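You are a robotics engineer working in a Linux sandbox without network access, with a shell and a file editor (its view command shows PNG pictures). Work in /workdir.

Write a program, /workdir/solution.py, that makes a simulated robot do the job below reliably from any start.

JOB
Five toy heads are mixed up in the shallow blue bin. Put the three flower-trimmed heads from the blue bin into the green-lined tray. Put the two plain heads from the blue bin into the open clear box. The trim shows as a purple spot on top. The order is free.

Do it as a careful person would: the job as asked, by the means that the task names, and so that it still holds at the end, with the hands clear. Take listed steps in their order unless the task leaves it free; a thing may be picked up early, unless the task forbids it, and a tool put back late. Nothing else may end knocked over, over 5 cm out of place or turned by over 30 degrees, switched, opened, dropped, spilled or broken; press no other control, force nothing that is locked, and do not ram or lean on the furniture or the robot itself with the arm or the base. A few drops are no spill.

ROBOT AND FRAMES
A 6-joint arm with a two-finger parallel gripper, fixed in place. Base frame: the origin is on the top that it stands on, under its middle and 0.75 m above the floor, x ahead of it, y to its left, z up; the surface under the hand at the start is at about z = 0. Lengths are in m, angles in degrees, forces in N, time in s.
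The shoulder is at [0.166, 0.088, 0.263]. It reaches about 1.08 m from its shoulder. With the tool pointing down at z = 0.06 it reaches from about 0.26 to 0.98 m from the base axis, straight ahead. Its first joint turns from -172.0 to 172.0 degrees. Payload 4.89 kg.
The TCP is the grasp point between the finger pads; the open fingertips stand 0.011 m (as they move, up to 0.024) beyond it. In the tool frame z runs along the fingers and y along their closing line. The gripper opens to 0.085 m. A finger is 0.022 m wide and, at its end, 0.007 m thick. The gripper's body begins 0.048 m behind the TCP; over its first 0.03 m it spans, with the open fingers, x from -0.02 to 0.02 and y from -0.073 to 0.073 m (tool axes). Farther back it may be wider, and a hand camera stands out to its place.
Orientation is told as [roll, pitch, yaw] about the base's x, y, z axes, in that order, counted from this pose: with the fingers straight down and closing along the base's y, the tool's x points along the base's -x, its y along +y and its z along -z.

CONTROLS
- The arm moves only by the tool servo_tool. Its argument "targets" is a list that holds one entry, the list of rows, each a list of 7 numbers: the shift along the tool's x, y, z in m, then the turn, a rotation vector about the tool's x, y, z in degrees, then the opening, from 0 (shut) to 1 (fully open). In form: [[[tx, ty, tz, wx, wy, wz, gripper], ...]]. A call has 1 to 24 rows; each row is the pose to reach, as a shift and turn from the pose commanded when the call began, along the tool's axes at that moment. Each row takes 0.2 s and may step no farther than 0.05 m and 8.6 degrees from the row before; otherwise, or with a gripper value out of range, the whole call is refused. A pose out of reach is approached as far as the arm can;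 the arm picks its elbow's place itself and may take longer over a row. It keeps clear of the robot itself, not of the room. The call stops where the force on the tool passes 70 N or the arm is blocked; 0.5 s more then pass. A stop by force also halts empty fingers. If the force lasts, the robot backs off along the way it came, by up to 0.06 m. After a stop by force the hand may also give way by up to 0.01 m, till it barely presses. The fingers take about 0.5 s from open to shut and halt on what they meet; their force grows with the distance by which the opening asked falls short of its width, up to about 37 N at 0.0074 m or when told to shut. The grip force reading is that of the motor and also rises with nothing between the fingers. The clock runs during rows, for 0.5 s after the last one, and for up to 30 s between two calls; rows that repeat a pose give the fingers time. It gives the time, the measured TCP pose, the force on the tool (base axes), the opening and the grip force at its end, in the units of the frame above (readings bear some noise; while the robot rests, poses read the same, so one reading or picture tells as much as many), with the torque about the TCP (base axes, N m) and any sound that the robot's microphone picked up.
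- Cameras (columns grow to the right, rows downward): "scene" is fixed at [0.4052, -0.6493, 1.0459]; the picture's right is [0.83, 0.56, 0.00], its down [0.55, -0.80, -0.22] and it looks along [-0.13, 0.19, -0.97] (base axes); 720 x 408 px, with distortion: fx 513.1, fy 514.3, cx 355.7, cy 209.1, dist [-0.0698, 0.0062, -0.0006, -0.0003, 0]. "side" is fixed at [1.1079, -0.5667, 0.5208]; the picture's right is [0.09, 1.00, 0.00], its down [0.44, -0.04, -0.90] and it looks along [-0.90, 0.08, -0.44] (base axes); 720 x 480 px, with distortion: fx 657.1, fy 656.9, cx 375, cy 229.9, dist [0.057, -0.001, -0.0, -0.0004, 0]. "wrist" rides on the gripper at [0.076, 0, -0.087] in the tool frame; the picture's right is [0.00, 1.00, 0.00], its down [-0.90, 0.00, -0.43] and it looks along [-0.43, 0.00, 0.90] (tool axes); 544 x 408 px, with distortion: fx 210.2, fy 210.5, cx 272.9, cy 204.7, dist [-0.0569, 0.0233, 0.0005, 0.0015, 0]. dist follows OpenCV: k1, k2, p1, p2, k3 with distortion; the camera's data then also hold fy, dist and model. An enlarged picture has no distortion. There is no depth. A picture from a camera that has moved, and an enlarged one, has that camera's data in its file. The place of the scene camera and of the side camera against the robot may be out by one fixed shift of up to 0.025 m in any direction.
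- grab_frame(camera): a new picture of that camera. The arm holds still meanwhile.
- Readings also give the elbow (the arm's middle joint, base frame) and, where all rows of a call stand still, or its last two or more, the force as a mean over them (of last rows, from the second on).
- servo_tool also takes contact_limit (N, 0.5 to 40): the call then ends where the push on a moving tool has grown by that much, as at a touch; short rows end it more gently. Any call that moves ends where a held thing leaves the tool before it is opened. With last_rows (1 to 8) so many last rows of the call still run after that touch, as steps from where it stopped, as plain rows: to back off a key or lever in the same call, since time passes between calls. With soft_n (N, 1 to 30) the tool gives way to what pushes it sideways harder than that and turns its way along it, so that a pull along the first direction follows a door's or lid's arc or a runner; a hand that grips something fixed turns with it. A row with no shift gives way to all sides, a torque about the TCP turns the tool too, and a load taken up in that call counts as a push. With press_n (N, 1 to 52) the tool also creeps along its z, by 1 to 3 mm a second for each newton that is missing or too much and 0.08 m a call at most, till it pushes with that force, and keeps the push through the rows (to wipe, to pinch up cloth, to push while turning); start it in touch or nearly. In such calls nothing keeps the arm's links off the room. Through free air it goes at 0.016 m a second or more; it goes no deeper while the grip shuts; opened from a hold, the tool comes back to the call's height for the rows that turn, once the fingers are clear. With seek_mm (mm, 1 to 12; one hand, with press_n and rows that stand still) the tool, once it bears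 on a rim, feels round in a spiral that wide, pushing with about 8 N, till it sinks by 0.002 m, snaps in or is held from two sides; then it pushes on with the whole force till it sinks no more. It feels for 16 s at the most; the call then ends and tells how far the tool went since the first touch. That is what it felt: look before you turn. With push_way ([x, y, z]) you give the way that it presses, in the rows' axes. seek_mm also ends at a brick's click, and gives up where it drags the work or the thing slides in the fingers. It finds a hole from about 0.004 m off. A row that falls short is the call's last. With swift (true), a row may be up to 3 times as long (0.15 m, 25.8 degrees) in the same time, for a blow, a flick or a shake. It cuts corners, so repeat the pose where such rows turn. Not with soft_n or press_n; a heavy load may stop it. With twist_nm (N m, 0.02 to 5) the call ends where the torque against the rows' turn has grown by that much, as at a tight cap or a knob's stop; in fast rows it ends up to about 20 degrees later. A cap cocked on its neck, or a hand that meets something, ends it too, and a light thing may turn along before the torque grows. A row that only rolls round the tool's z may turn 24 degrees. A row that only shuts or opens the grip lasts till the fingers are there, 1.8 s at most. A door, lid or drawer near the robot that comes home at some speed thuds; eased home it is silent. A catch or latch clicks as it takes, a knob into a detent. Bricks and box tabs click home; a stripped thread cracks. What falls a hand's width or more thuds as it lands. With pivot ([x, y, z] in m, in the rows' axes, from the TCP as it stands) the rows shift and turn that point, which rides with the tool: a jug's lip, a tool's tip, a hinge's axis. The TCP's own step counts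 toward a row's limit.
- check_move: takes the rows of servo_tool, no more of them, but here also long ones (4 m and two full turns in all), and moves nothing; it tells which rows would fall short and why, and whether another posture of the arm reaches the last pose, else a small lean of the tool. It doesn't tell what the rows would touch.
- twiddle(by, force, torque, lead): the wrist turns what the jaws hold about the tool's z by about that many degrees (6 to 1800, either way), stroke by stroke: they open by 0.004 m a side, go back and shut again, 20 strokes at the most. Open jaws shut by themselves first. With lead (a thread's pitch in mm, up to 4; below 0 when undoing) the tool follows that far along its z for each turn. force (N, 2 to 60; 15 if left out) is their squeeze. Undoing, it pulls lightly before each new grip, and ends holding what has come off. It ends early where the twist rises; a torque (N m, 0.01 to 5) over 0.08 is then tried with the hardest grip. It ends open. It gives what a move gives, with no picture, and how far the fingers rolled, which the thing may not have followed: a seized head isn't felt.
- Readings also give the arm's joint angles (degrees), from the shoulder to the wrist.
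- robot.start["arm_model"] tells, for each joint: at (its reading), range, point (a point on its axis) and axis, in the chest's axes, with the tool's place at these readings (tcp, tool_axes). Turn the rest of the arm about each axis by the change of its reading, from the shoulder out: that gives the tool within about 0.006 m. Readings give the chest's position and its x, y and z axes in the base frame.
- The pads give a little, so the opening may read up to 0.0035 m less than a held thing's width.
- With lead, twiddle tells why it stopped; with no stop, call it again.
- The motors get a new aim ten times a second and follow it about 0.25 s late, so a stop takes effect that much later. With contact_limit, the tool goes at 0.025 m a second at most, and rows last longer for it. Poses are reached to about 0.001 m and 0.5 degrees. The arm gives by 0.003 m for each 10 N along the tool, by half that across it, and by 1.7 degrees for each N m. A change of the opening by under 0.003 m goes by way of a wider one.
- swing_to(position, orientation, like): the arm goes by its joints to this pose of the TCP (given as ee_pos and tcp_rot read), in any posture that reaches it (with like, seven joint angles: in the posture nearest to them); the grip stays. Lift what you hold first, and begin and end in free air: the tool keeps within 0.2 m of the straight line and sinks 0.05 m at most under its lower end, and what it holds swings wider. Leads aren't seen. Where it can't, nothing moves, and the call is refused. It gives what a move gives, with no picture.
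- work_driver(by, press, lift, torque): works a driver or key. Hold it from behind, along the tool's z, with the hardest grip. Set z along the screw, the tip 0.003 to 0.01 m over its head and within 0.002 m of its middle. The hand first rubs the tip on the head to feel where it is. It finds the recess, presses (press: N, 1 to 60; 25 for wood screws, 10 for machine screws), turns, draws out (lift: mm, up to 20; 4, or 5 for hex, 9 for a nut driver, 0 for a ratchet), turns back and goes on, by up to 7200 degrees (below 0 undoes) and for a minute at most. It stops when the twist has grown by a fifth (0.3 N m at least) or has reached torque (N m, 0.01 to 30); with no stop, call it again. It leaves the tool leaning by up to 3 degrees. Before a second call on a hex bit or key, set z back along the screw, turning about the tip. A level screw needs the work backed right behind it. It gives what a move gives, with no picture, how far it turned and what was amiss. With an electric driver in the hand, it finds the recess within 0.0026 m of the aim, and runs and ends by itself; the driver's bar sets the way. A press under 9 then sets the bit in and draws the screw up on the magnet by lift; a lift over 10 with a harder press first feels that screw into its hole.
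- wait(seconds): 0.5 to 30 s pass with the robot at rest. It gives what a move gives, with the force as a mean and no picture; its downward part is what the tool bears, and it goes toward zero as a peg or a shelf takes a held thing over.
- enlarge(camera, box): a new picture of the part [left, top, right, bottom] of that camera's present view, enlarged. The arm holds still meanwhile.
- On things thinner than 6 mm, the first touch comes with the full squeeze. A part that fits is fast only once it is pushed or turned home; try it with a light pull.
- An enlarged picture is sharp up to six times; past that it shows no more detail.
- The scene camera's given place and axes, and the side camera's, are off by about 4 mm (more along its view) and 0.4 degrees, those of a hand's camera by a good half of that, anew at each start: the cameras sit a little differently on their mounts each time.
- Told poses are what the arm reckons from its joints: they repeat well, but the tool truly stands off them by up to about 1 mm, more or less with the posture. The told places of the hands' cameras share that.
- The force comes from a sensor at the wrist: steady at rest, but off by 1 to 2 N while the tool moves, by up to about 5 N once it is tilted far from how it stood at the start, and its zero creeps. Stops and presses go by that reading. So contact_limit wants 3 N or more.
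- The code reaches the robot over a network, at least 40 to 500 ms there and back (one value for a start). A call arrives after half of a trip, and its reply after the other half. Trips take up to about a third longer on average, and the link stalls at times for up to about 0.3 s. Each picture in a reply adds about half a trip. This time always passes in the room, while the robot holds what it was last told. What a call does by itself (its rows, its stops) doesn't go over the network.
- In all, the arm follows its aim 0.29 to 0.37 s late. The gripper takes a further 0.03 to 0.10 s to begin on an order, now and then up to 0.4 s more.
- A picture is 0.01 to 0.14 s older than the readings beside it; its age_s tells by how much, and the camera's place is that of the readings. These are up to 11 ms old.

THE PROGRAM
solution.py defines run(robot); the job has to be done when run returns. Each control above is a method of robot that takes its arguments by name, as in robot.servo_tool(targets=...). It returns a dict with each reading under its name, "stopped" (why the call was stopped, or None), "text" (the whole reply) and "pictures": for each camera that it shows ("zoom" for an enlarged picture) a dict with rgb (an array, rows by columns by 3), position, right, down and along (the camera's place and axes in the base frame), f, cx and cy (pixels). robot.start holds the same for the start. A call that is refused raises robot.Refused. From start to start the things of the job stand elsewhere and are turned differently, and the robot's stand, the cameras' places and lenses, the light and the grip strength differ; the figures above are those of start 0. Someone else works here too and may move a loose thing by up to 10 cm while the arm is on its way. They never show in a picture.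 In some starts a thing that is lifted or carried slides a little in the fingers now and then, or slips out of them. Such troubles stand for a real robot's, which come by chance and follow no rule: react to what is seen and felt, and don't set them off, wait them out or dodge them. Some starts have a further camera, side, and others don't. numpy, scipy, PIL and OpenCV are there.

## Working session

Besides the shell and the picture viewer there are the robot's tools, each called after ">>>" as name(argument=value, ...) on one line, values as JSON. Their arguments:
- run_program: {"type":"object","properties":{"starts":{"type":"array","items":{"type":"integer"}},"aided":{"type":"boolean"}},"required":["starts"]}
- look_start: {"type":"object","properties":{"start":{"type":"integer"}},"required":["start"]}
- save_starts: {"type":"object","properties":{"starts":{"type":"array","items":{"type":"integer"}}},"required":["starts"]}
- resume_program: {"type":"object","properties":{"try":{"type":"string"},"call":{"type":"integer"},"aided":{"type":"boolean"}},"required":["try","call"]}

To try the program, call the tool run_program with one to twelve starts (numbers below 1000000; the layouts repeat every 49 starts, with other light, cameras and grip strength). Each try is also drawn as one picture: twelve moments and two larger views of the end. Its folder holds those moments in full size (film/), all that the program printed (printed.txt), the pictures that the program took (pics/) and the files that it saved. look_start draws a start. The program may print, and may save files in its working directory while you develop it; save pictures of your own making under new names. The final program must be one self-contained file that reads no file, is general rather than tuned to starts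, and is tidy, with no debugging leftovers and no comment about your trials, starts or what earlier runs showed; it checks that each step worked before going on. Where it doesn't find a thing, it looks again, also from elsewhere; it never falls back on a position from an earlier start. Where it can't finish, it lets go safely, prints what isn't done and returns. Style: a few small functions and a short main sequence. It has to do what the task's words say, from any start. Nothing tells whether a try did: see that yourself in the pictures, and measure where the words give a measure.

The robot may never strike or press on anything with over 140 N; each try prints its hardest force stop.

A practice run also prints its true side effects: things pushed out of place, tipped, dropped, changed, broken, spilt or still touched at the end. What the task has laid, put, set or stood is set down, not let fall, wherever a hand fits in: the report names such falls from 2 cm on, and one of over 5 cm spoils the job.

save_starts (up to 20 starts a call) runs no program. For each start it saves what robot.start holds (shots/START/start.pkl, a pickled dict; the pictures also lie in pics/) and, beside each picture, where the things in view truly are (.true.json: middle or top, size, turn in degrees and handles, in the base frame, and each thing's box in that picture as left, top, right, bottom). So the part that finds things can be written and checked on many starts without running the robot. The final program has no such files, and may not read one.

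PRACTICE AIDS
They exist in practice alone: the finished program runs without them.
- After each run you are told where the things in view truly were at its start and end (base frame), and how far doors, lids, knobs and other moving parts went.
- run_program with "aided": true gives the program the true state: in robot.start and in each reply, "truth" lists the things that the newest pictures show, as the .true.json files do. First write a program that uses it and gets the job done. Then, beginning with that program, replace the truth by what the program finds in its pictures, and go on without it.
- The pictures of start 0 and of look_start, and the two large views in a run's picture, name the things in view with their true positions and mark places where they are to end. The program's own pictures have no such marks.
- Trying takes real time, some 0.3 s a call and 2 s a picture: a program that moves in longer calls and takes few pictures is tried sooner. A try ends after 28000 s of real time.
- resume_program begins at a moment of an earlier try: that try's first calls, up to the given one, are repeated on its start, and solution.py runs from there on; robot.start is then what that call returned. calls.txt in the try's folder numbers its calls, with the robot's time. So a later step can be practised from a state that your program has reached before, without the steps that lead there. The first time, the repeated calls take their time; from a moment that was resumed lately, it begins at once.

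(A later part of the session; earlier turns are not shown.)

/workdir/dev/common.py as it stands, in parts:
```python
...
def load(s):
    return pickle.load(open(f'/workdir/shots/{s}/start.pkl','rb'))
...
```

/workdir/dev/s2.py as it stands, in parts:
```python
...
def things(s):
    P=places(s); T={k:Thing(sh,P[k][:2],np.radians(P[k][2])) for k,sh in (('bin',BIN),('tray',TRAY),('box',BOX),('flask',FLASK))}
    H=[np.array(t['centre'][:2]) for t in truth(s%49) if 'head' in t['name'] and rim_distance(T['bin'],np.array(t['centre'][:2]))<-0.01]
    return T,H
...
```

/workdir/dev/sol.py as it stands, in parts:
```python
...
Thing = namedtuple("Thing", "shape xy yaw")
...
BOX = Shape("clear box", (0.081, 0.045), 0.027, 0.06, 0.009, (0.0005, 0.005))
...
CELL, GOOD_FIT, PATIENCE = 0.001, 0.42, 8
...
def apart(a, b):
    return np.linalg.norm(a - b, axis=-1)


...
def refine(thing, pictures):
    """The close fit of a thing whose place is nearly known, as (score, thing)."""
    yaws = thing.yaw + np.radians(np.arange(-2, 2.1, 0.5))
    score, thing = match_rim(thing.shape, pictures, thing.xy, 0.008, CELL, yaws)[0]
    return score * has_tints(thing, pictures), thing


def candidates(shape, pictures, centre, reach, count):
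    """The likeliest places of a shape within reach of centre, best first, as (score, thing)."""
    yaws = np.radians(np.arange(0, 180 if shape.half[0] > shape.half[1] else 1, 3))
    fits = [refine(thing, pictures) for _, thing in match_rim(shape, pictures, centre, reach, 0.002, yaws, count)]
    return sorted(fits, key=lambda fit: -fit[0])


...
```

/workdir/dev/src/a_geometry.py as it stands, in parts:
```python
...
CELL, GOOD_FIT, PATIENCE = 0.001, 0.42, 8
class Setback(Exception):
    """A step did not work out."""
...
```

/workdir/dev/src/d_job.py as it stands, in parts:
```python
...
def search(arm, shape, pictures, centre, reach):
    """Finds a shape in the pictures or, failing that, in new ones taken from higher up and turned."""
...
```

```bash
cd /workdir/dev/src; wc -l *; cat a_geometry.py b_vision.py
```

```text
  180 a_geometry.py
  156 b_vision.py
   79 c_arm.py
  236 d_job.py
   15 x_drop.py
   46 z_wrap.py
  712 total
"""Sorts the toy heads of the blue bin: trimmed ones into the green-lined tray, plain ones into the clear box."""
from collections import namedtuple

import cv2
import numpy as np
from scipy.spatial.transform import Rotation as Rot

# A shape is a rounded rectangle with walls; "edges" are the insets at which its rim shows lines, and
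# "tints" are the least shares of its area that have a given colour.
Shape = namedtuple("Shape", "name half corner top wall edges tints", defaults=(1.0, (), ()))
Thing = namedtuple("Thing", "shape xy yaw")
Head = namedtuple("Head", "xy trimmed")

BIN = Shape("blue bin", (0.1525, 0.106), 0.018, 0.078, 0.018, (0.001, 0.0105), (("blue", 0.1),))
TRAY = Shape("green-lined tray", (0.159, 0.119), 0.03, 0.026, 0.018, (0.0, 0.005), (("green", 0.04), ("purple", 0.005)))
BOX = Shape("clear box", (0.081, 0.045), 0.027, 0.06, 0.009, (0.0005, 0.005))
FLASK = Shape("flask", (0.0275, 0.0275), 0.0275, 0.22, 1.0, (0.001, 0.003))
HEAD = Shape("head", (0.012, 0.012), 0.012, 0.024)
FENCE = Shape("whatever stands round the tray", (0.215, 0.175), 0.03, 0.12, 0.06)
MOUNT = Thing(Shape("robot's mount", (0.155, 0.185), 0.0, 0.11), np.array([0.018, -0.06]), 0.0)
FLOOR, HEAD_MIDDLE = 0.004, 0.0135

DOWN = np.diag([-1.0, 1.0, -1.0])
SHOULDER = np.array([0.06, 0.0, 0.263])
UPPER_ARM, FOREARM, OFFSET, WRIST, HAND = 0.425, 0.392, 0.134, 0.1, 0.242
STRETCH, ROLL_LIMIT = 0.8135, np.radians(168)
FULL_GAP, STRAY_GAP, PICK_GAP, RELEASE_GAP, TIP = 0.085, 0.046, 0.038, 0.03, 0.0235
SURVEY_HEIGHT, TRAVEL_HEIGHT, HOVER_HEIGHT = 0.42, 0.3, 0.13
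VIEW = [116, 0, 428, 234]
CELL, GOOD_FIT, PATIENCE = 0.001, 0.42, 8


class Setback(Exception):
    """A step did not work out."""


# ---------------------------------------------------------------- geometry

def turn(angle):
    c, s = np.cos(angle), np.sin(angle)
    return np.array([[c, -s], [s, c]])


def grid(centre, reach, cell=CELL):
    steps = np.arange(-round(reach / cell), round(reach / cell) + 1) * cell
    return np.stack(np.meshgrid(centre[0] + steps, centre[1] + steps), -1)


def apart(a, b):
    return np.linalg.norm(a - b, axis=-1)


def rim_distance(thing, xy):
    """How far level points lie outside the thing's outline; negative inside."""
    d = np.abs((xy - thing.xy) @ turn(thing.yaw)) - thing.shape.half + thing.shape.corner
    return np.linalg.norm(np.maximum(d, 0), axis=-1) + np.minimum(d.max(-1), 0) - thing.shape.corner


def near_side(thing):
    """The direction from a thing's middle to the long wall that is nearer to the robot."""
    normal = turn(thing.yaw)[:, 1]
    return -normal * np.sign(normal @ thing.xy)


def wall_distance(thing, points):
    """How far points in space are from the thing's walls, which slope inward."""
    side = rim_distance(thing, points[..., :2])
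    up = points[..., 2] - thing.shape.top
    side = np.maximum(side, -side - thing.shape.wall * (0.6 - 0.4 * np.minimum(up, 0) / thing.shape.top))
    return np.hypot(np.maximum(side, 0), np.maximum(up, 0)) + np.minimum(np.maximum(side, up), 0)


# ---------------------------------------------------------------- planning

def posture(p, R):
    """A tool pose as the arm's swing, the reach and height of its wrist, and the hand's pitch, side lean and roll."""
    x, y, z = (p - HAND * R[..., 2] - SHOULDER).T
    ahead = np.sqrt(np.maximum(x * x + y * y - OFFSET ** 2, 1e-6))
    swing = np.arctan2(y, x) - np.arctan2(OFFSET, ahead)
    hand = Rot.from_rotvec(np.multiply.outer(-swing, [0, 0, 1])) * Rot.from_matrix(R @ DOWN)
    pitch, side, roll = hand.as_euler("YXZ").T
    return np.stack([swing, ahead - WRIST * np.cos(pitch), z + WRIST * np.sin(pitch), pitch, side, roll], -1)


def links(q):
    """The joints from the elbow on, the TCP and the tool's axes for an array of postures."""
    swing, reach, height, pitch = q[:, :4].T
    arm = Rot.from_rotvec(np.outer(swing, [0, 0, 1]))
    span = np.hypot(reach, height)
    rise = np.arctan2(height, reach) + np.arccos(
        np.clip((UPPER_ARM ** 2 + span ** 2 - FOREARM ** 2) / (2 * UPPER_ARM * span), -1, 1))
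    side = np.full(len(q), OFFSET)
    joints = [(UPPER_ARM * np.cos(rise), 0 * side, UPPER_ARM * np.sin(rise)), (reach, 0 * side, height),
              (reach, side, height), (reach + WRIST * np.cos(pitch), side, height - WRIST * np.sin(pitch))]
    joints = [SHOULDER + arm.apply(np.stack(joint, -1)) for joint in joints]
    R = (arm * Rot.from_euler("YXZ", q[:, 3:])).as_matrix() @ DOWN
    return joints, joints[-1] + HAND * R[..., 2], R


def tool_pose(q):
    _, p, R = links(q[None])
    return p[0], R[0]


def hand_spheres(gap):
    """Fingers, camera and gripper body as spheres (x, y, z, radius) in the tool frame."""
    finger = [(0.007, 0.004, 0.019, 0.004), (0.005, 0.007, 0.003, 0.007), (0.008, 0.016, -0.022, 0.013),
              (0.008, 0.024, -0.045, 0.013), (0.008, 0.04, -0.07, 0.014)]
    spheres = [(a * x, b * (gap / 2 + y), z, r) for x, y, z, r in finger for a in (-1, 1) for b in (-1, 1)]
    spheres += [(0, 0, -0.075, 0.03), (0.08, 0, -0.097, 0.023), (-0.035, 0, -0.097, 0.026)]
    return np.array(spheres + [(0, 0, z, 0.041) for z in np.arange(-0.11, -0.28, -0.025)])


def clearance(q, gap, things):
    """The least room between the things and the forearm, wrist and hand, for an array of postures."""
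    (elbow, wrist, knee, centre), p, R = links(q)
    hand = hand_spheres(gap)
    centres, radii = [p[:, None] + hand[:, :3] @ R.transpose(0, 2, 1)], [hand[:, 3]]
    for a, b, start, end, count, radius in ((elbow, wrist, 0.0, 1.04, 14, 0.064), (wrist, knee, 0.3, 1.0, 4, 0.043),
                                            (knee, centre, -0.37, 1.0, 6, 0.046)):
        centres.append(a[:, None] + np.linspace(start, end, count)[:, None] * (b - a)[:, None])
        radii.append(np.full(count, radius))
    centres, radii = np.concatenate(centres, 1), np.concatenate(radii)
    return np.min([(wall_distance(thing, centres) - radii).min(1) for thing in things], 0)


def lifted(q, height):
    """The same postures with the TCP at least this high, drawn in as far as the arm's length needs."""
    q = np.array(q)
    q[..., 2] += np.maximum(height - links(np.atleast_2d(q))[1][:, 2], 0).reshape(q.shape[:-1])
    q[..., 1] = np.minimum(q[..., 1], np.sqrt(STRETCH ** 2 - q[..., 2] ** 2))
    return q


def attitudes(yaws, leans=0, sides=0):
    angles = np.stack(np.meshgrid(yaws, np.radians(leans), np.radians(sides)), -1).reshape(-1, 3)
    return Rot.from_euler("ZYX", angles).as_matrix() @ DOWN


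def pinch_points(R):
    """Where, in the tool frame, a head lying on a floor sits between the pads when the tips just miss that floor."""
    across = -0.009 * R[:, 2, 0]
    dip = (0.011 - np.abs(across)) * np.abs(R[:, 2, 0]) + 0.018 * np.abs(R[:, 2, 1])
    overlap = (HEAD_MIDDLE - FLOOR - 0.0015 - dip) / -R[:, 2, 2]
    return np.stack([across, 0 * across, TIP - overlap], -1)


def best_posture(p, R, gap, things, cost=0.0):
    """Of these tool poses, the one that is most upright and roomy on its way down, as (posture, room)."""
    q = posture(p, R)
    cost = cost + 6 * np.arccos(np.clip(-R[:, 2, 2], -1, 1)) + 5 * np.abs(R[:, 2, 1])
    reached = (np.hypot(q[:, 1], q[:, 2]) < STRETCH) & (np.abs(q[:, 5]) < ROLL_LIMIT)
    if not reached.any():
        return None, -1.0
    q, cost = q[reached], cost[reached]
    hover = lifted(q, HOVER_HEIGHT)
    path = [*np.linspace(q, hover, 4), *np.linspace(hover, lifted(q, TRAVEL_HEIGHT), 3)[1:]]
    room = np.min([clearance(step, gap, things) for step in path], 0)
    best = np.argmin(cost + (np.maximum(0.013 - room, 0) / 0.004) ** 2)
    return q[best], room[best]


def view_posture(xy, height, roll):
    """The most upright posture at this height in which the wrist camera looks at xy."""
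    bearing = np.arctan2(*(xy - SHOULDER[:2])[::-1])
    R = Rot.from_euler("ZYZ", [(bearing, -lean, roll) for lean in np.radians(np.arange(0, 61, 3))]).as_matrix() @ DOWN
    sight, eye = R @ [-0.1, 0, 1], R @ [0.076, 0, -0.087]
    q = posture(np.r_[xy, 0] - eye + sight * ((height + eye[:, 2]) / sight[:, 2])[:, None], R)
    return lifted(q[np.argmax(np.hypot(q[:, 1], q[:, 2]) < STRETCH - 0.005)], height)


def survey_points(centre, reach):
    """Places to look at, in arcs round the robot, that cover the table within reach of centre."""
    points = []
    for k, radius in enumerate(np.arange(0.33, 1.0, 0.2)):
        bearings = np.arange(-2.0, 2.0, 0.24 / radius)[::1 if k % 2 else -1]
        points += [SHOULDER[:2] + turn(bearing) @ [radius, 0] for bearing in bearings]
    return [xy for xy in points if apart(xy, centre) < reach]


# ---------------------------------------------------------------- seeing

def top_view(picture, xy, z):
    """The logarithm of the picture's colours, laid out on the level grid xy at height z, and where it is seen."""
    rays = np.dstack([xy, np.full(xy.shape[:2], z)]) - picture["position"]
    depth = np.maximum(rays @ picture["along"], 1e-3)
    x, y = rays @ picture["right"] / depth, rays @ picture["down"] / depth
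    k1, k2 = picture.get("dist", (0, 0))[:2]
    r = np.minimum(x * x + y * y, 3)
    scale = picture["f"] * (1 + r * (k1 + r * k2))
    uv = np.dstack([picture["cx"] + scale * x, picture["cy"] + scale * y]).astype(np.float32)
    seen = ((uv > 2) & (uv < np.subtract(picture["rgb"].shape[1::-1], 3))).all(-1)
    rgb = cv2.remap(picture["rgb"], np.clip(uv, -9, 9999), None, cv2.INTER_CUBIC, borderMode=cv2.BORDER_REPLICATE)
    return np.log(rgb + np.float32(15)), seen


def colours(view):
    red, green, blue = view.transpose(2, 0, 1)
    return {"blue": (blue - red > 0.7) & (green > red), "purple": (red - green > 0.15) & (blue - green > 0.3),
            "green": (green - (red + blue) / 2 > 0.14) & (green > blue + 0.15)}


def edge_field(pictures, xy, z):
    """Edge directions as doubled-angle vectors. Only edges that truly lie at height z agree between pictures."""
    total, count = np.zeros(xy.shape, np.float32), np.zeros(xy.shape[:2], np.float32)
    for picture in pictures:
        view, seen = top_view(picture, xy, z)
        gy, gx = np.gradient(cv2.GaussianBlur(view, (0, 0), 0.7), axis=(0, 1))
        weight = seen / ((gx * gx + gy * gy).sum(-1) + 4e-4)
        total += np.dstack([(gx * gx - gy * gy).sum(-1) * weight, (2 * gx * gy).sum(-1) * weight])
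        count += seen
    return total / np.maximum(count, min(len(pictures), 2))[..., None]


def rim_kernel(shape, yaw, cell):
    depth = -rim_distance(Thing(shape, 0, yaw), grid((0, 0), np.hypot(*shape.half) + 0.002, cell))
    weight = sum(np.maximum(1 - np.abs(depth - inset) / cell, 0) for inset in shape.edges)
    normal = 2 * np.arctan2(*np.gradient(depth))
    return (np.dstack([np.cos(normal), np.sin(normal)]) * weight[..., None] / weight.sum()).astype(np.float32)


def match_rim(shape, pictures, centre, reach, cell, yaws, count=1):
    """The best fits of the shape's rim within reach of centre, as (score, thing)."""
    kernels = [rim_kernel(shape, yaw, cell) for yaw in yaws]
    margin = len(kernels[0]) // 2
    xy = grid(centre, reach + margin * cell, cell)
    field, xy = edge_field(pictures, xy, shape.top), xy[margin:-margin, margin:-margin]
    scores = np.array([cv2.matchTemplate(field, kernel, cv2.TM_CCORR) for kernel in kernels])
    best, found = np.where(apart(xy, centre) <= reach, scores.max(0), -1), []
    for _ in range(count):
        i, j = np.unravel_index(best.argmax(), best.shape)
        found.append((best[i, j], Thing(shape, xy[i, j], yaws[scores[:, i, j].argmax()])))
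        best[apart(xy, xy[i, j]) < 0.05] = -1
    return found


def has_tints(thing, pictures):
    xy = grid(thing.xy, max(thing.shape.half), 0.002)
    inside = rim_distance(thing, xy) < 0
    views = [top_view(picture, xy, thing.shape.top / 2) for picture in pictures]
    return all(any((colours(view)[name] & seen)[inside].mean() > share for view, seen in views)
               for name, share in thing.shape.tints)


def refine(thing, pictures):
    """The close fit of a thing whose place is nearly known, as (score, thing)."""
    yaws = thing.yaw + np.radians(np.arange(-2, 2.1, 0.5))
    score, thing = match_rim(thing.shape, pictures, thing.xy, 0.008, CELL, yaws)[0]
    return score * has_tints(thing, pictures), thing


def candidates(shape, pictures, centre, reach, count):
    """The likeliest places of a shape within reach of centre, best first, as (score, thing)."""
    yaws = np.radians(np.arange(0, 180 if shape.half[0] > shape.half[1] else 1, 3))
    fits = [refine(thing, pictures) for _, thing in match_rim(shape, pictures, centre, reach, 0.002, yaws, count)]
    return sorted(fits, key=lambda fit: -fit[0])


def disc(radius):
    inside = np.linalg.norm(grid((0, 0), radius), axis=-1) <= radius
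    return (inside / inside.sum()).astype(np.float32)


def flowers(view):
    return cv2.dilate(np.uint8(colours(view)["purple"]), np.ones((3, 3))) > 0


def blobs(contrast, xy, faintest):
    """The places of the head-sized patches that stand out of a contrast map."""
    body = cv2.morphologyEx(contrast.astype(np.float32), cv2.MORPH_OPEN, np.uint8(disc(0.005) > 0))
    response, places = cv2.filter2D(np.minimum(body, 3 * faintest), -1, disc(0.011)), []
    while response.max() > faintest:
        places.append(xy[np.unravel_index(response.argmax(), response.shape)])
        response[apart(xy, places[-1]) < 0.019] = 0
    return places


def centred_head(view, xy, centre):
    """Centres a head on its warm tint, allowing for the way that shade makes things bluer."""
    purple = flowers(view)
    warmth = cv2.GaussianBlur(view[..., 0] - view[..., 2] - 0.5 * view[..., 1], (0, 0), 0.6)
    for _ in range(4):
        away = apart(xy, centre)
        ground, body = np.median(warmth[(away > 0.015) & (away < 0.019)]), np.median(warmth[(away < 0.01) & ~purple])
        weight = np.where(purple, 1, np.clip(5 * (warmth - ground) / max(body - ground, 0.02) - 1, 1e-3, 1))
        centre = np.average(xy[away < 0.0145], 0, weight[away < 0.0145])
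    return Head(centre, purple[away < 0.0135].mean() > 0.02)


def heads_in_bin(picture, bin_):
    xy = grid(bin_.xy, 0.18)
    view, seen = top_view(picture, xy, HEAD_MIDDLE)
    floor = seen & (rim_distance(bin_, xy) < -0.012) & ~colours(view)["blue"]
    warmth = cv2.GaussianBlur(view[..., 0] - view[..., 2], (0, 0), 0.8)
    warmth = np.clip(warmth - np.median(warmth[floor]), 0, 0.5) * floor
    liner = cv2.medianBlur(np.uint8(warmth * 500), 45) / 500
    contrast = np.where(flowers(view) & floor, 1, np.maximum(warmth - liner, 0))
    return [centred_head(view, xy, place) for place in blobs(contrast, xy, 0.06)]


def new_heads(before, after, centre, reach):
    """The heads that show in the later of two pictures of a place, as lone patches turned yellower or brighter."""
    xy = grid(centre, reach)
    (old, seen_before), (new, seen) = top_view(before, xy, HEAD_MIDDLE), top_view(after, xy, HEAD_MIDDLE)
    seen &= seen_before & ~colours(old)["blue"] & ~colours(new)["blue"]
    change = cv2.GaussianBlur(new - old - np.median((new - old)[seen], 0), (0, 0), 0.8)
    purple = flowers(new) & ~flowers(old)
    contrast = np.where(purple, 1, np.maximum(change[..., 1] - change[..., 2], 0.4 * change.min(-1)))
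    contrast = np.clip(contrast, 0, 0.12) * seen
    contrast = np.maximum(contrast - cv2.medianBlur(np.uint8(contrast * 2000), 51) / 2000, 0)
    return [Head(place, purple[apart(xy, place) < 0.0135].mean() > 0.02) for place in blobs(contrast, xy, 0.028)]


def tray_spots(picture, tray):
    """Where in the tray a head and the fingers have the most bare lining round them, as (xy, yaw, cost)."""
    xy, patch = grid(tray.xy, 0.2), grid((0, 0), 0.026)
    view, seen = top_view(picture, xy, HEAD_MIDDLE)
    bare = cv2.medianBlur(np.uint8(colours(view)["green"] & seen & (rim_distance(tray, xy) < -0.016)), 3)
    room = CELL * (cv2.distanceTransform(bare, cv2.DIST_L2, 5) - cv2.distanceTransform(1 - bare, cv2.DIST_L2, 5))
    places, spots = xy[::3, ::3].reshape(-1, 2), []
    for yaw in tray.yaw + np.radians(np.arange(0, 180, 15)):
        across, along = np.abs(patch @ turn(yaw)).transpose(2, 0, 1)
        footprint = (np.hypot(across, along) < 0.013) | (across < 0.011) & (along < 0.022)
        least = cv2.erode(room, np.uint8(footprint))[::3, ::3].ravel()
        spots += [(places[k], yaw + half, -1500 * min(least[k], 0.006))
                  for k in np.argsort(-least)[:8] for half in (0, np.pi)]
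    return spots


def open_spots(holder, heads):
    """Spots just off a holder's middle and away from the heads in it, with the fingers closing along its length."""
    places = [holder.xy + turn(holder.yaw) @ [along, across] for along in (-0.019, 0.019) for across in (-0.01, 0.01)]
    return [(xy, holder.yaw + quarter, sum(1000 * max(0.032 - apart(xy, head.xy), 0) for head in heads))
            for xy in places for quarter in (-np.pi / 2, np.pi / 2)]
```

```bash
cd /workdir/dev/src; cat c_arm.py; cat z_wrap.py; cat ../build.sh
```

```text
# ---------------------------------------------------------------- moving

class Arm:
    def __init__(self, robot):
        self.robot, self.state, self.gap = robot, robot.start, FULL_GAP
        self.camera_shift = np.zeros(2)

    def pose(self):
        R = Rot.from_euler("xyz", self.state["tcp_rot"], degrees=True).as_matrix() @ DOWN
        return np.array(self.state["ee_pos"]), R

    def holds(self):
        return self.gap == 0 and self.state["finger_gap"] > 0.008

    def send(self, rows, **options):
        held = self.holds()
        try:
            self.state = self.robot.servo_tool(targets=[[[*row, self.gap / FULL_GAP] for row in rows]], **options)
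        except self.robot.Refused as refusal:
            raise Setback(str(refusal)) from refusal
        if held and self.gap == 0 and not self.holds():
            raise Setback("the head slipped out")
        if self.state["stopped"] and not options:
            raise Setback(self.state["stopped"])
        return not self.state["stopped"]

    def grip(self, gap):
        self.gap = gap
        self.send([[0.0] * 6])
        return self.state["finger_gap"]

    def move(self, goal, **options):
        """Eases over to a posture; with a contact limit, tells whether it got there without a touch."""
        p0, R0 = self.pose()
        start = posture(p0, R0)
        _, p, R = links(np.linspace(start, goal, 21))
        turns = np.degrees(Rot.from_matrix(R[:-1].transpose(0, 2, 1) @ R[1:]).magnitude())
        count = int(30 * max(apart(p[1:], p[:-1]).max() / 0.04, turns.max() / 7.5)) + 2
        if count > 24:
            return self.move((start + goal) / 2, **options) and self.move(goal, **options)
        t = np.linspace(0, 1, count + 1)[1:, None]
        _, p, R = links(start + (goal - start) * t * t * (3 - 2 * t))
        return self.send(np.c_[(p - p0) @ R0, Rot.from_matrix(R0.T @ R).as_rotvec(degrees=True)].tolist(), **options)

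    def rise(self, height=TRAVEL_HEIGHT):
        for level in (HOVER_HEIGHT, height):
            if self.pose()[0][2] < level - 0.01:
                self.move(lifted(posture(*self.pose()), level))

    def reach_down(self, goal, slack):
        """Comes over a posture from above, feels its way down and makes sure that it ends within slack of it."""
        self.rise()
        self.move(lifted(goal, TRAVEL_HEIGHT))
        self.move(lifted(goal, HOVER_HEIGHT))
        self.move(goal, contact_limit=4.5)
        if apart(self.pose()[0], tool_pose(goal)[0]) > slack:
            raise Setback("something was in the way")

    def look(self, xy, height=TRAVEL_HEIGHT, roll=0.0):
        self.rise(height)
        self.move(view_posture(xy, height, roll))
        picture = self.robot.enlarge(camera="wrist", box=VIEW)["pictures"]["zoom"]
        return dict(picture, position=picture["position"] + self.camera_shift @ [picture["right"], picture["down"]])

    def look_twice(self, xy, height=TRAVEL_HEIGHT):
        """Two pictures of a place, with the hand half a turn apart."""
        rolls = (-1.7, np.pi - 1.7)[::1 if posture(*self.pose())[5] < 0 else -1]
        return [self.look(xy, height, roll) for roll in rolls]

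    def calibrate(self, bin_):
        """Takes out the wrist camera's sideways error, which shifts the heads oppositely in opposite views."""
        pictures = self.look_twice(bin_.xy)
        first, second = (heads_in_bin(picture, bin_) for picture in pictures)
        steps = [a.xy - b.xy for a in first for b in second if apart(a.xy, b.xy) < 0.015]
        if len(steps) > 2:
            axes = [np.c_[picture["right"], picture["down"]][:2] for picture in pictures]
            self.camera_shift -= np.linalg.solve(axes[0] - axes[1], np.median(steps, 0))




# ---- development wrapper
import pickle as _pickle, sys as _sys, time as _time, traceback as _tb
_run, _LOG, _K = run, [], {}
def _stack():
    f, out = _sys._getframe(2), []
    while f:
        if f.f_globals is globals() and not f.f_code.co_name.startswith(('_', '<')) and f.f_code.co_name != 'run':
            v = f.f_locals.get('shape') or getattr(f.f_locals.get('guess'), 'shape', None)
            out.append(f.f_code.co_name + (':' + v.name.split()[-1] if isinstance(v, Shape) else ''))
        f = f.f_back
    return '/'.join(out[::-1])
class _Spy:
    def __init__(self, robot): self.r, self.start, self.Refused, self.t = robot, robot.start, robot.Refused, 0
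    def __getattr__(self, name):
        def _call(**k):
            r = getattr(self.r, name)(**k); self.t = r.get('time_s', self.t); tag = _stack()
            if name == 'servo_tool':
                _LOG.append(('move', tag, {x: r[x] for x in ('ee_pos', 'tcp_rot', 'finger_gap', 'contact_force', 'stopped', 'time_s')}, r['text'] if r['stopped'] else ''))
                if r['stopped'] and 'reach_down' not in tag: print('  stop', tag, r['ee_pos'], r['finger_gap'], r['stopped'][:70], self.t)
            else:
                pic = dict(next(iter(r['pictures'].values()))); _LOG.append(('pic', tag, pic, r.get('truth'), self.t))
                for t in r.get('truth') or []:
                    if t['name'] in ('green-lined tray', 'sample box', 'shallow bin', 'vacuum flask'):
                        o = _K.get(t['name'])
                        if o and np.linalg.norm(np.subtract(o, t['centre'])) > 0.004 and not (t['name'] == 'shallow bin' and _JOB[0].drawn.any()): print('  MOVED', t['name'], o, t['centre'], tag, self.t)
                        _K[t['name']] = t['centre']
            return r
        return _call
_JOB = []
_init = Job.__init__
def _job_init(self, robot): _JOB.append(self); _init(self, robot)
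Job.__init__ = _job_init
_refine, _best = refine, best_posture
def refine(thing, pictures):
    s, t = _refine(thing, pictures); _LOG.append(('fit', thing.shape.name, float(s), t.xy, t.yaw, len(pictures), _sys._getframe(1).f_code.co_name))
    return s, t
def best_posture(*a, **k):
    q, room = _best(*a, **k); _LOG.append(('plan', q, room)); return q, room
def run(robot):
    spy = _Spy(robot); t0 = _time.process_time()
    try: _run(spy)
    except Exception: print(_tb.format_exc()[-900:])
    print('t %.0f cpu %.0f pics %d drawn %d' % (spy.t, _time.process_time() - t0, sum(l[0] == 'pic' for l in _LOG), sum(l[1].endswith('shift_bin/move/send') for l in _LOG if l[0] == 'move')))
    _pickle.dump(_LOG, open('log.pkl', 'wb'))
#!/bin/sh
cd /workdir/dev/src
cat a_geometry.py b_vision.py c_arm.py d_job.py > ../sol.py
if [ "$1" = final ]; then cp ../sol.py /workdir/solution.py; else cat ../sol.py z_wrap.py $1 > /workdir/solution.py; fi
```

```bash
cd /workdir/dev/src; cat d_job.py; cat ../q11.py; cat ../common.py
```

```text
# ---------------------------------------------------------------- the job

def inspect(arm, guess):
    """The thing as a close look from two sides shows it near the guess, or None."""
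    pictures = arm.look_twice(guess.xy, max(TRAVEL_HEIGHT, guess.shape.top + 0.15))
    score, thing = candidates(guess.shape, pictures, guess.xy, 0.05, 2)[0]
    return thing if score > GOOD_FIT else None


def search(arm, shape, pictures, centre, reach):
    """Finds a shape in the pictures or, failing that, in new ones taken from higher up and turned."""
    for again in (False, True):
        if again:
            pictures = [arm.look(xy, SURVEY_HEIGHT + 0.06, 1.2) for xy in survey_points(centre, reach)]
        for score, guess in candidates(shape, pictures, centre, reach, 6):
            thing = score > GOOD_FIT / 2 and inspect(arm, guess)
            if thing:
                return thing
    raise Setback(f"the {shape.name} was not found")


def attempt(step, *args):
    try:
        step(*args)
        return True
    except Setback as setback:
        print("Setback:", setback)
        return False


class Job:
    def __init__(self, robot):
        self.arm, self.things = Arm(robot), {}
        self.owed = {TRAY: 3, BOX: 2}
        self.survey, self.empty_box = [], None
        self.bound_for, self.pinch = None, None
        self.plain_places, self.tried = [], []
        self.drawn, self.last_seen = np.zeros(2), np.zeros(2)

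    def find(self, shape, pictures, centre, reach):
        self.things[shape] = search(self.arm, shape, pictures, centre, reach)

    def find_things(self):
        self.find(BIN, [self.arm.robot.start["pictures"]["scene"]], np.array([0.55, 0.0]), 0.7)
        centre = self.things[BIN].xy
        self.arm.calibrate(self.things[BIN])
        self.survey = [(xy, self.arm.look(xy, SURVEY_HEIGHT)) for xy in survey_points(centre, 0.47)]
        pictures = [picture for _, picture in self.survey]
        attempt(self.find, FLASK, pictures, centre, 0.5)
        self.find(TRAY, pictures, centre, 0.55)
        self.find(BOX, pictures, centre, 0.55)
        self.empty_box = self.look_at(BOX)

    def look_at(self, shape):
        """Takes a picture of a thing from above and notes its place, following it if it has been moved."""
        for _ in range(3):
            aim = self.things[shape].xy
            picture = self.arm.look(aim)
            score, thing = candidates(shape, [picture], aim, 0.12, 3)[0]
            if score > GOOD_FIT and apart(thing.xy, aim) < 0.015:
                self.things[shape] = thing
                return picture
            self.find(shape, [picture], aim, 0.25)
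        raise Setback(f"the {shape.name} cannot be made out")

    def arrivals(self, shape, before):
        """The heads in a holder that an earlier picture of it does not show."""
        after, holder = self.look_at(shape), self.things[shape]
        heads = new_heads(before, after, holder.xy, np.hypot(*shape.half) + 0.03)
        return [head for head in heads if rim_distance(holder, head.xy) < -0.008]

    def obstacles(self, heads=(), without=None):
        things = [thing for shape, thing in self.things.items() if shape is not without]
        return [MOUNT, *things, *(Thing(HEAD, head.xy, 0.0) for head in heads)]

    def plan(self, p, R, gap, things, cost):
        """The best of these tool poses, shunning what has been tried in vain."""
        for place, axes in self.tried:
            cost = cost + 4 * (apart(p, place) < 0.025) * (R[:, :, 1] @ axes[:, 1]) ** 2
        return best_posture(p, R, gap, things, cost)

    def shift_bin(self, step):
        """Pinches the bin's near wall, slides the bin along the table and sees that it has followed."""
        arm, bin_ = self.arm, self.things[BIN]
        p = np.tile(np.r_[bin_.xy + near_side(bin_) * 0.1, BIN.top + 0.002], (2, 1))
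        goal, room = best_posture(p, attitudes([bin_.yaw, bin_.yaw + np.pi]), 0.04, self.obstacles(without=BIN))
        if room < 0:
            raise Setback("the bin's wall is out of reach")
        arm.grip(0.04)
        arm.reach_down(goal, 0.005)
        arm.grip(0.008)
        p, R = arm.pose()
        arm.move(posture(p + np.r_[step, 0], R), contact_limit=15)
        arm.grip(0.04)
        self.things[BIN] = bin_._replace(xy=bin_.xy + step)
        self.look_at(BIN)
        self.drawn = self.drawn + self.things[BIN].xy - bin_.xy
        if apart(self.things[BIN].xy, bin_.xy + step) > 0.012:
            raise Setback("the bin did not follow")

    def draw_bin(self):
        """Draws a far-off bin a little nearer, if its neighbours leave room for that."""
        bin_ = self.things[BIN]
        xy = grid(bin_.xy, 0.25, 0.003)
        taken = xy[np.min([rim_distance(thing, xy) for thing in self.obstacles(without=BIN)], 0) < 0.006]
        for length in np.arange(0.043, 0.015, -0.005):
            step = near_side(bin_) * length
            if np.linalg.norm(bin_.xy) > 0.95 and (rim_distance(bin_, taken - step) > 0).all():
                self.shift_bin(step)
                return True
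        return False

    def return_bin(self):
        if np.linalg.norm(self.drawn) > 0.012:
            self.look_at(BIN)
            self.shift_bin(-self.drawn)

    def bin_heads(self):
        """The heads in the bin. If too many look plain, the one away from the plain ones' places lies on its trim."""
        picture, bin_ = self.look_at(BIN), self.things[BIN]
        heads = heads_in_bin(picture, bin_)
        trimmed, plain = [head for head in heads if head.trimmed], [head for head in heads if not head.trimmed]
        plain.sort(key=lambda head: min((apart(head.xy - bin_.xy, xy) for xy in self.plain_places), default=0))
        while len(plain) > self.owed[BOX] and len(trimmed) < self.owed[TRAY]:
            trimmed.append(plain.pop()._replace(trimmed=True))
        self.plain_places = [head.xy - bin_.xy for head in plain]
        return trimmed * (self.owed[TRAY] > 0) + plain * (self.owed[BOX] > 0)

    def stray_head(self):
        """Looks over the table again, beginning where a head was last held, for one that was not there before."""
        self.arm.grip(FULL_GAP)
        for xy, before in sorted(self.survey, key=lambda view: apart(view[0], self.last_seen)):
            for head in new_heads(before, self.arm.look(xy, SURVEY_HEIGHT), xy, 0.25):
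                if all(rim_distance(thing, head.xy) > -0.008 for thing in self.things.values()):
                    self.last_seen = head.xy
                    return head._replace(trimmed=self.owed[TRAY] > 0 and (head.trimmed or not self.owed[BOX]))
        return None

    def plan_grasp(self, head, heads, height, gap):
        R = attitudes(np.radians(np.arange(0, 360, 8)), np.arange(-39, 40, 3), (-5, 0, 5))
        p = np.r_[head.xy, height] - np.einsum("nij,nj->ni", R, pinch_points(R))
        things = self.obstacles(other for other in heads if 0 < apart(other.xy, head.xy) < 0.08)
        return self.plan(p, R, gap, things, 0.5 * np.abs(R[:, :2, 1] @ near_side(self.things[BIN])))

    def grasp(self, head, goal, room, gap):
        if room < -0.003:
            raise Setback("the head is out of reach")
        self.tried.append(tool_pose(goal))
        self.arm.grip(gap)
        self.arm.reach_down(goal, 0.006)
        if not 0.016 < self.arm.grip(0) < 0.03:
            self.arm.grip(gap)
            raise Setback("the grasp missed")
        self.tried.pop()
        self.bound_for, self.pinch = TRAY if head.trimmed else BOX, pinch_points(tool_pose(goal)[1][None])[0]

    def take_from_bin(self, heads):
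        """Grasps the handiest head, trimmed ones first, or else draws the bin nearer."""
        def merit(head, room):
            return room > -0.003, -sum(apart(place[:2], head.xy) < 0.025 for place, _ in self.tried), head.trimmed, room

        plans = [(head, *self.plan_grasp(head, heads, HEAD_MIDDLE, PICK_GAP)) for head in heads]
        if min(room for _, _, room in plans) > 0.004 or not self.draw_bin():
            self.grasp(*max(plans, key=lambda plan: merit(plan[0], plan[2])), PICK_GAP)

    def take_from_table(self):
        head = self.stray_head()
        if head is None:
            raise Setback("a head is missing")
        self.grasp(head, *self.plan_grasp(head, [], HEAD_MIDDLE - FLOOR, STRAY_GAP), STRAY_GAP)

    def set_down(self, spots, things):
        R = np.array([attitudes(yaw, np.arange(-20, 21, 5), (-7, 0, 7)) for _, yaw, _ in spots])
        p = np.array([np.r_[xy, HEAD_MIDDLE] for xy, _, _ in spots])[:, None] - R @ self.pinch
        cost = np.repeat([cost for _, _, cost in spots], R.shape[1])
        goal, room = self.plan(p.reshape(-1, 3), R.reshape(-1, 3, 3), RELEASE_GAP, things, cost)
        if room < -0.003:
            raise Setback("there is no room to set the head down")
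        self.tried.append(tool_pose(goal))
        self.arm.reach_down(goal, 0.015)
        self.arm.grip(RELEASE_GAP)
        self.tried.pop()

    def put_in_tray(self):
        before, tray = self.look_at(TRAY), self.things[TRAY]
        self.set_down(tray_spots(before, tray), self.obstacles(without=TRAY) + [tray._replace(shape=FENCE)])
        if not self.arrivals(TRAY, before):
            raise Setback("the head does not show in the tray")
        self.owed[TRAY] -= 1

    def count_box(self):
        heads = self.arrivals(BOX, self.empty_box)
        self.owed[BOX] = max(2 - len(heads), 0)
        return heads

    def put_in_box(self):
        heads = self.count_box()
        self.set_down(open_spots(self.things[BOX], heads), self.obstacles(heads))
        if len(self.count_box()) <= len(heads):
            raise Setback("the head does not show in the box")

    def put_back(self):
        heads = self.bin_heads()
        self.set_down(open_spots(self.things[BIN], heads), self.obstacles(heads))

    def advance(self):
        """Does the next thing that is due: delivers the head in the hand, or fetches one."""
        if self.arm.holds():
            try:
                self.put_in_tray() if self.bound_for is TRAY else self.put_in_box()
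            finally:
                self.last_seen = self.arm.pose()[0][:2]
            return
        heads = self.bin_heads()
        if heads:
            self.take_from_bin(heads)
            return
        self.return_bin()
        self.count_box()
        if any(self.owed.values()):
            self.take_from_table()


def run(robot):
    job = Job(robot)
    setbacks = 0 if attempt(job.find_things) else PATIENCE
    while any(job.owed.values()) and setbacks < PATIENCE:
        setbacks += not attempt(job.advance)
    for _ in range(3):
        if job.arm.holds():
            attempt(job.put_back)
        else:
            attempt(job.return_bin)
    attempt(job.arm.rise)
    missing = [f"{count} head(s) not seen in the {shape.name}" for shape, count in job.owed.items() if count]
    print("Not done: " + "; ".join(missing) if missing else "All five heads are sorted.")
import time,sys,pickle
from sol import *
from common import *
worst={}
for d in sorted(glob.glob('/workdir/runs/01[012]_*')):
    L=pickle.load(open(d+'/log.pkl','rb')); out=[]; TP=[]
    for i,l in enumerate(L):
        if l[0]=='fit' and l[6]=='relocate':
            sh={s.name:s for s in(BIN,TRAY,BOX)}[l[1]]; pic=L[i-1][2]
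            if sh is TRAY: TP.append((pic,Thing(sh,l[3],l[4])))
            if len(out)%3==0 or sh is BOX:
                t0=time.time(); F=candidates(sh,[pic],l[3],0.12,3); w=worst.setdefault(sh.name,[1,0,0,0])
                w[0]=min(w[0],F[0][0]); w[1]=max(w[1],F[1][0]); w[2]=max(w[2],apart(F[0][1].xy,l[3])); w[3]=max(w[3],time.time()-t0)
            out.append(0)
    print(d[-5:],[len([h for h in new_heads(a,b,t.xy,0.23) if rim_distance(t,h.xy)<-0.008]) for (a,_),(b,t) in zip(TP,TP[1:])],end='; ')
print(); print({k:np.round(v,3) for k,v in worst.items()})
import pickle, json, glob, numpy as np, cv2, os
def load(s):
    return pickle.load(open(f'/workdir/shots/{s}/start.pkl','rb'))
def truth(s):
    T=[]
    for f in sorted(glob.glob(f'/workdir/shots/{s}/pics/*.true.json')):
        for t in json.load(open(f))['things']:
            if not any(u['name']==t['name'] and u['centre']==t['centre'] for u in T): T.append(t)
    return T
def sheet(ims,cols,path,scale=1):
    h=max(i.shape[0] for i in ims); w=max(i.shape[1] for i in ims)
    rows=(len(ims)+cols-1)//cols
    S=np.zeros((rows*h,cols*w,3),np.uint8)
    for k,i in enumerate(ims):
        S[k//cols*h:k//cols*h+i.shape[0],k%cols*w:k%cols*w+i.shape[1]]=i
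    if scale!=1: S=cv2.resize(S,None,fx=scale,fy=scale,interpolation=cv2.INTER_AREA)
    cv2.imwrite(path,S[...,::-1])
def places(s):
    T=truth(s%49); g=lambda n:[t for t in T if t['name']==n][0]
    t=g('green-lined tray'); a=np.radians(t['yaw']+14); M=np.array([[np.cos(a),-np.sin(a)],[np.sin(a),np.cos(a)]]); c=np.array(t['centre'][:2])
    b=g('sample box')
    return dict(tray=np.r_[c,t['yaw']+90],bin=np.r_[c+M@[0.172,0.380],t['yaw']+38+90],flask=np.r_[c+M@[0.049,0.185],0],box=np.r_[b['centre'][:2],b['yaw']])
```

```bash
cd /workdir/dev/src; python - <<'E'
s=open('d_job.py').read()
s=s.replace("""            score, thing = candidates(shape, [picture], aim, 0.12, 3)[0]
            if score > GOOD_FIT""","""            fits = [refine(self.things[shape], [picture]), *candidates(shape, [picture], aim, 0.12, 2)]
            score, thing = max(fits, key=lambda fit: fit[0])
            if score > GOOD_FIT""")
open('d_job.py','w').write(s)
E
../build.sh; cd ..; cat > q12.py <<'E'
import time,sys,pickle
from sol import *
from common import *
rows={}
for d in sorted(glob.glob('/workdir/runs/01[012]_*')):
    L=pickle.load(open(d+'/log.pkl','rb'))
    for i,l in enumerate(L):
        if l[0]=='fit' and l[6]=='relocate' and l[1]==BOX.name:
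            pic=L[i-1][2]; th=Thing(BOX,l[3],l[4])
            r=refine(th,[pic]); F=candidates(BOX,[pic],l[3],0.12,2)
            wrong=[f[0] for f in F if apart(f[1].xy,l[3])>0.015]
            rows.setdefault(d[-6:],[]).append((round(float(r[0]),2),round(float(max(wrong,default=0)),2)))
for k,v in rows.items(): print(k,v)
E
python q12.py
```

```text
art100 [(0.61, 0.46), (0.63, 0.45), (0.64, 0.45), (0.64, 0.46)]
art101 [(0.73, 0.39), (0.71, 0.39), (0.72, 0.39), (0.71, 0.36)]
art102 [(0.76, 0.41), (0.76, 0.42), (0.77, 0.41), (0.76, 0.41)]
art103 [(0.64, 0.35), (0.66, 0.35), (0.65, 0.35), (0.65, 0.32)]
art104 [(0.69, 0.36), (0.68, 0.31), (0.7, 0.3), (0.69, 0.3)]
art105 [(0.75, 0.42), (0.74, 0.42), (0.74, 0.42), (0.75, 0.42)]
art106 [(0.77, 0.42), (0.76, 0.42), (0.79, 0.41), (0.76, 0.41)]
art107 [(0.64, 0.4), (0.64, 0.41), (0.64, 0.4), (0.65, 0.39)]
art108 [(0.65, 0.37), (0.65, 0.36), (0.65, 0.36), (0.66, 0.37)]
art109 [(0.76, 0.38), (0.75, 0.33), (0.76, 0.34), (0.77, 0.34)]
art110 [(0.68, 0.39), (0.68, 0.37), (0.68, 0.38), (0.67, 0.35)]
art111 [(0.7, 0.43), (0.71, 0.44), (0.71, 0.43), (0.71, 0.43)]
art112 [(0.71, 0.5), (0.71, 0.51), (0.71, 0.5), (0.71, 0.5)]
art113 [(0.64, 0.47), (0.64, 0.46), (0.65, 0.47), (0.65, 0.47)]
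art114 [(0.71, 0.38), (0.7, 0.37), (0.7, 0.38), (0.69, 0.35)]
art115 [(0.78, 0.4), (0.76, 0.4), (0.78, 0.39), (0.77, 0.36)]
t10126 [(0.75, 0.45), (0.75, 0.44), (0.75, 0.45), (0.75, 0.46)]
rt1117 [(0.66, 0.42), (0.67, 0.41), (0.66, 0.4), (0.66, 0.42)]
rt2118 [(0.76, 0.43), (0.76, 0.35), (0.76, 0.35), (0.77, 0.34)]
rt3119 [(0.75, 0.43), (0.75, 0.43), (0.74, 0.42), (0.74, 0.44)]
rt4120 [(0.76, 0.42), (0.75, 0.37), (0.76, 0.37), (0.74, 0.41)]
rt5121 [(0.74, 0.4), (0.74, 0.4), (0.74, 0.39), (0.74, 0.39)]
rt6122 [(0.75, 0.38), (0.75, 0.37), (0.76, 0.37), (0.74, 0.36)]
rt7123 [(0.66, 0.41), (0.65, 0.41), (0.65, 0.4), (0.66, 0.38)]
rt8124 [(0.63, 0.39), (0.61, 0.39), (0.61, 0.41), (0.63, 0.39)]
rt9125 [(0.7, 0.39), (0.7, 0.34), (0.71, 0.33), (0.7, 0.33)]
```

```bash
cd /workdir/dev/src; python - <<'E'
s=open('d_job.py').read()
old=s[s.index("            if score > GOOD_FIT and apart(thing.xy, aim)"):s.index("        raise Setback(f\"the {shape.name} cannot be made out\")")]
s=s.replace(old,"""            if score < SURE_FIT or apart(thing.xy, aim) > 0.015:
                thing = search(self.arm, shape, [picture], aim, 0.25)
            self.things[shape] = thing
            if apart(thing.xy, aim) < 0.015:
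                return picture
""")
open('d_job.py','w').write(s)
s=open('a_geometry.py').read()
s=s.replace("CELL, GOOD_FIT, PATIENCE = 0.001, 0.42, 8","CELL, GOOD_FIT, SURE_FIT, PATIENCE = 0.001, 0.42, 0.53, 8")
open('a_geometry.py','w').write(s)
E
../build.sh; sed -n '/def look_at/,/cannot be/p' d_job.py
```

```text
    def look_at(self, shape):
        """Takes a picture of a thing from above and notes its place, following it if it has been moved."""
        for _ in range(3):
            aim = self.things[shape].xy
            picture = self.arm.look(aim)
            fits = [refine(self.things[shape], [picture]), *candidates(shape, [picture], aim, 0.12, 2)]
            score, thing = max(fits, key=lambda fit: fit[0])
            if score < SURE_FIT or apart(thing.xy, aim) > 0.015:
                thing = search(self.arm, shape, [picture], aim, 0.25)
            self.things[shape] = thing
            if apart(thing.xy, aim) < 0.015:
                return picture
        raise Setback(f"the {shape.name} cannot be made out")
```

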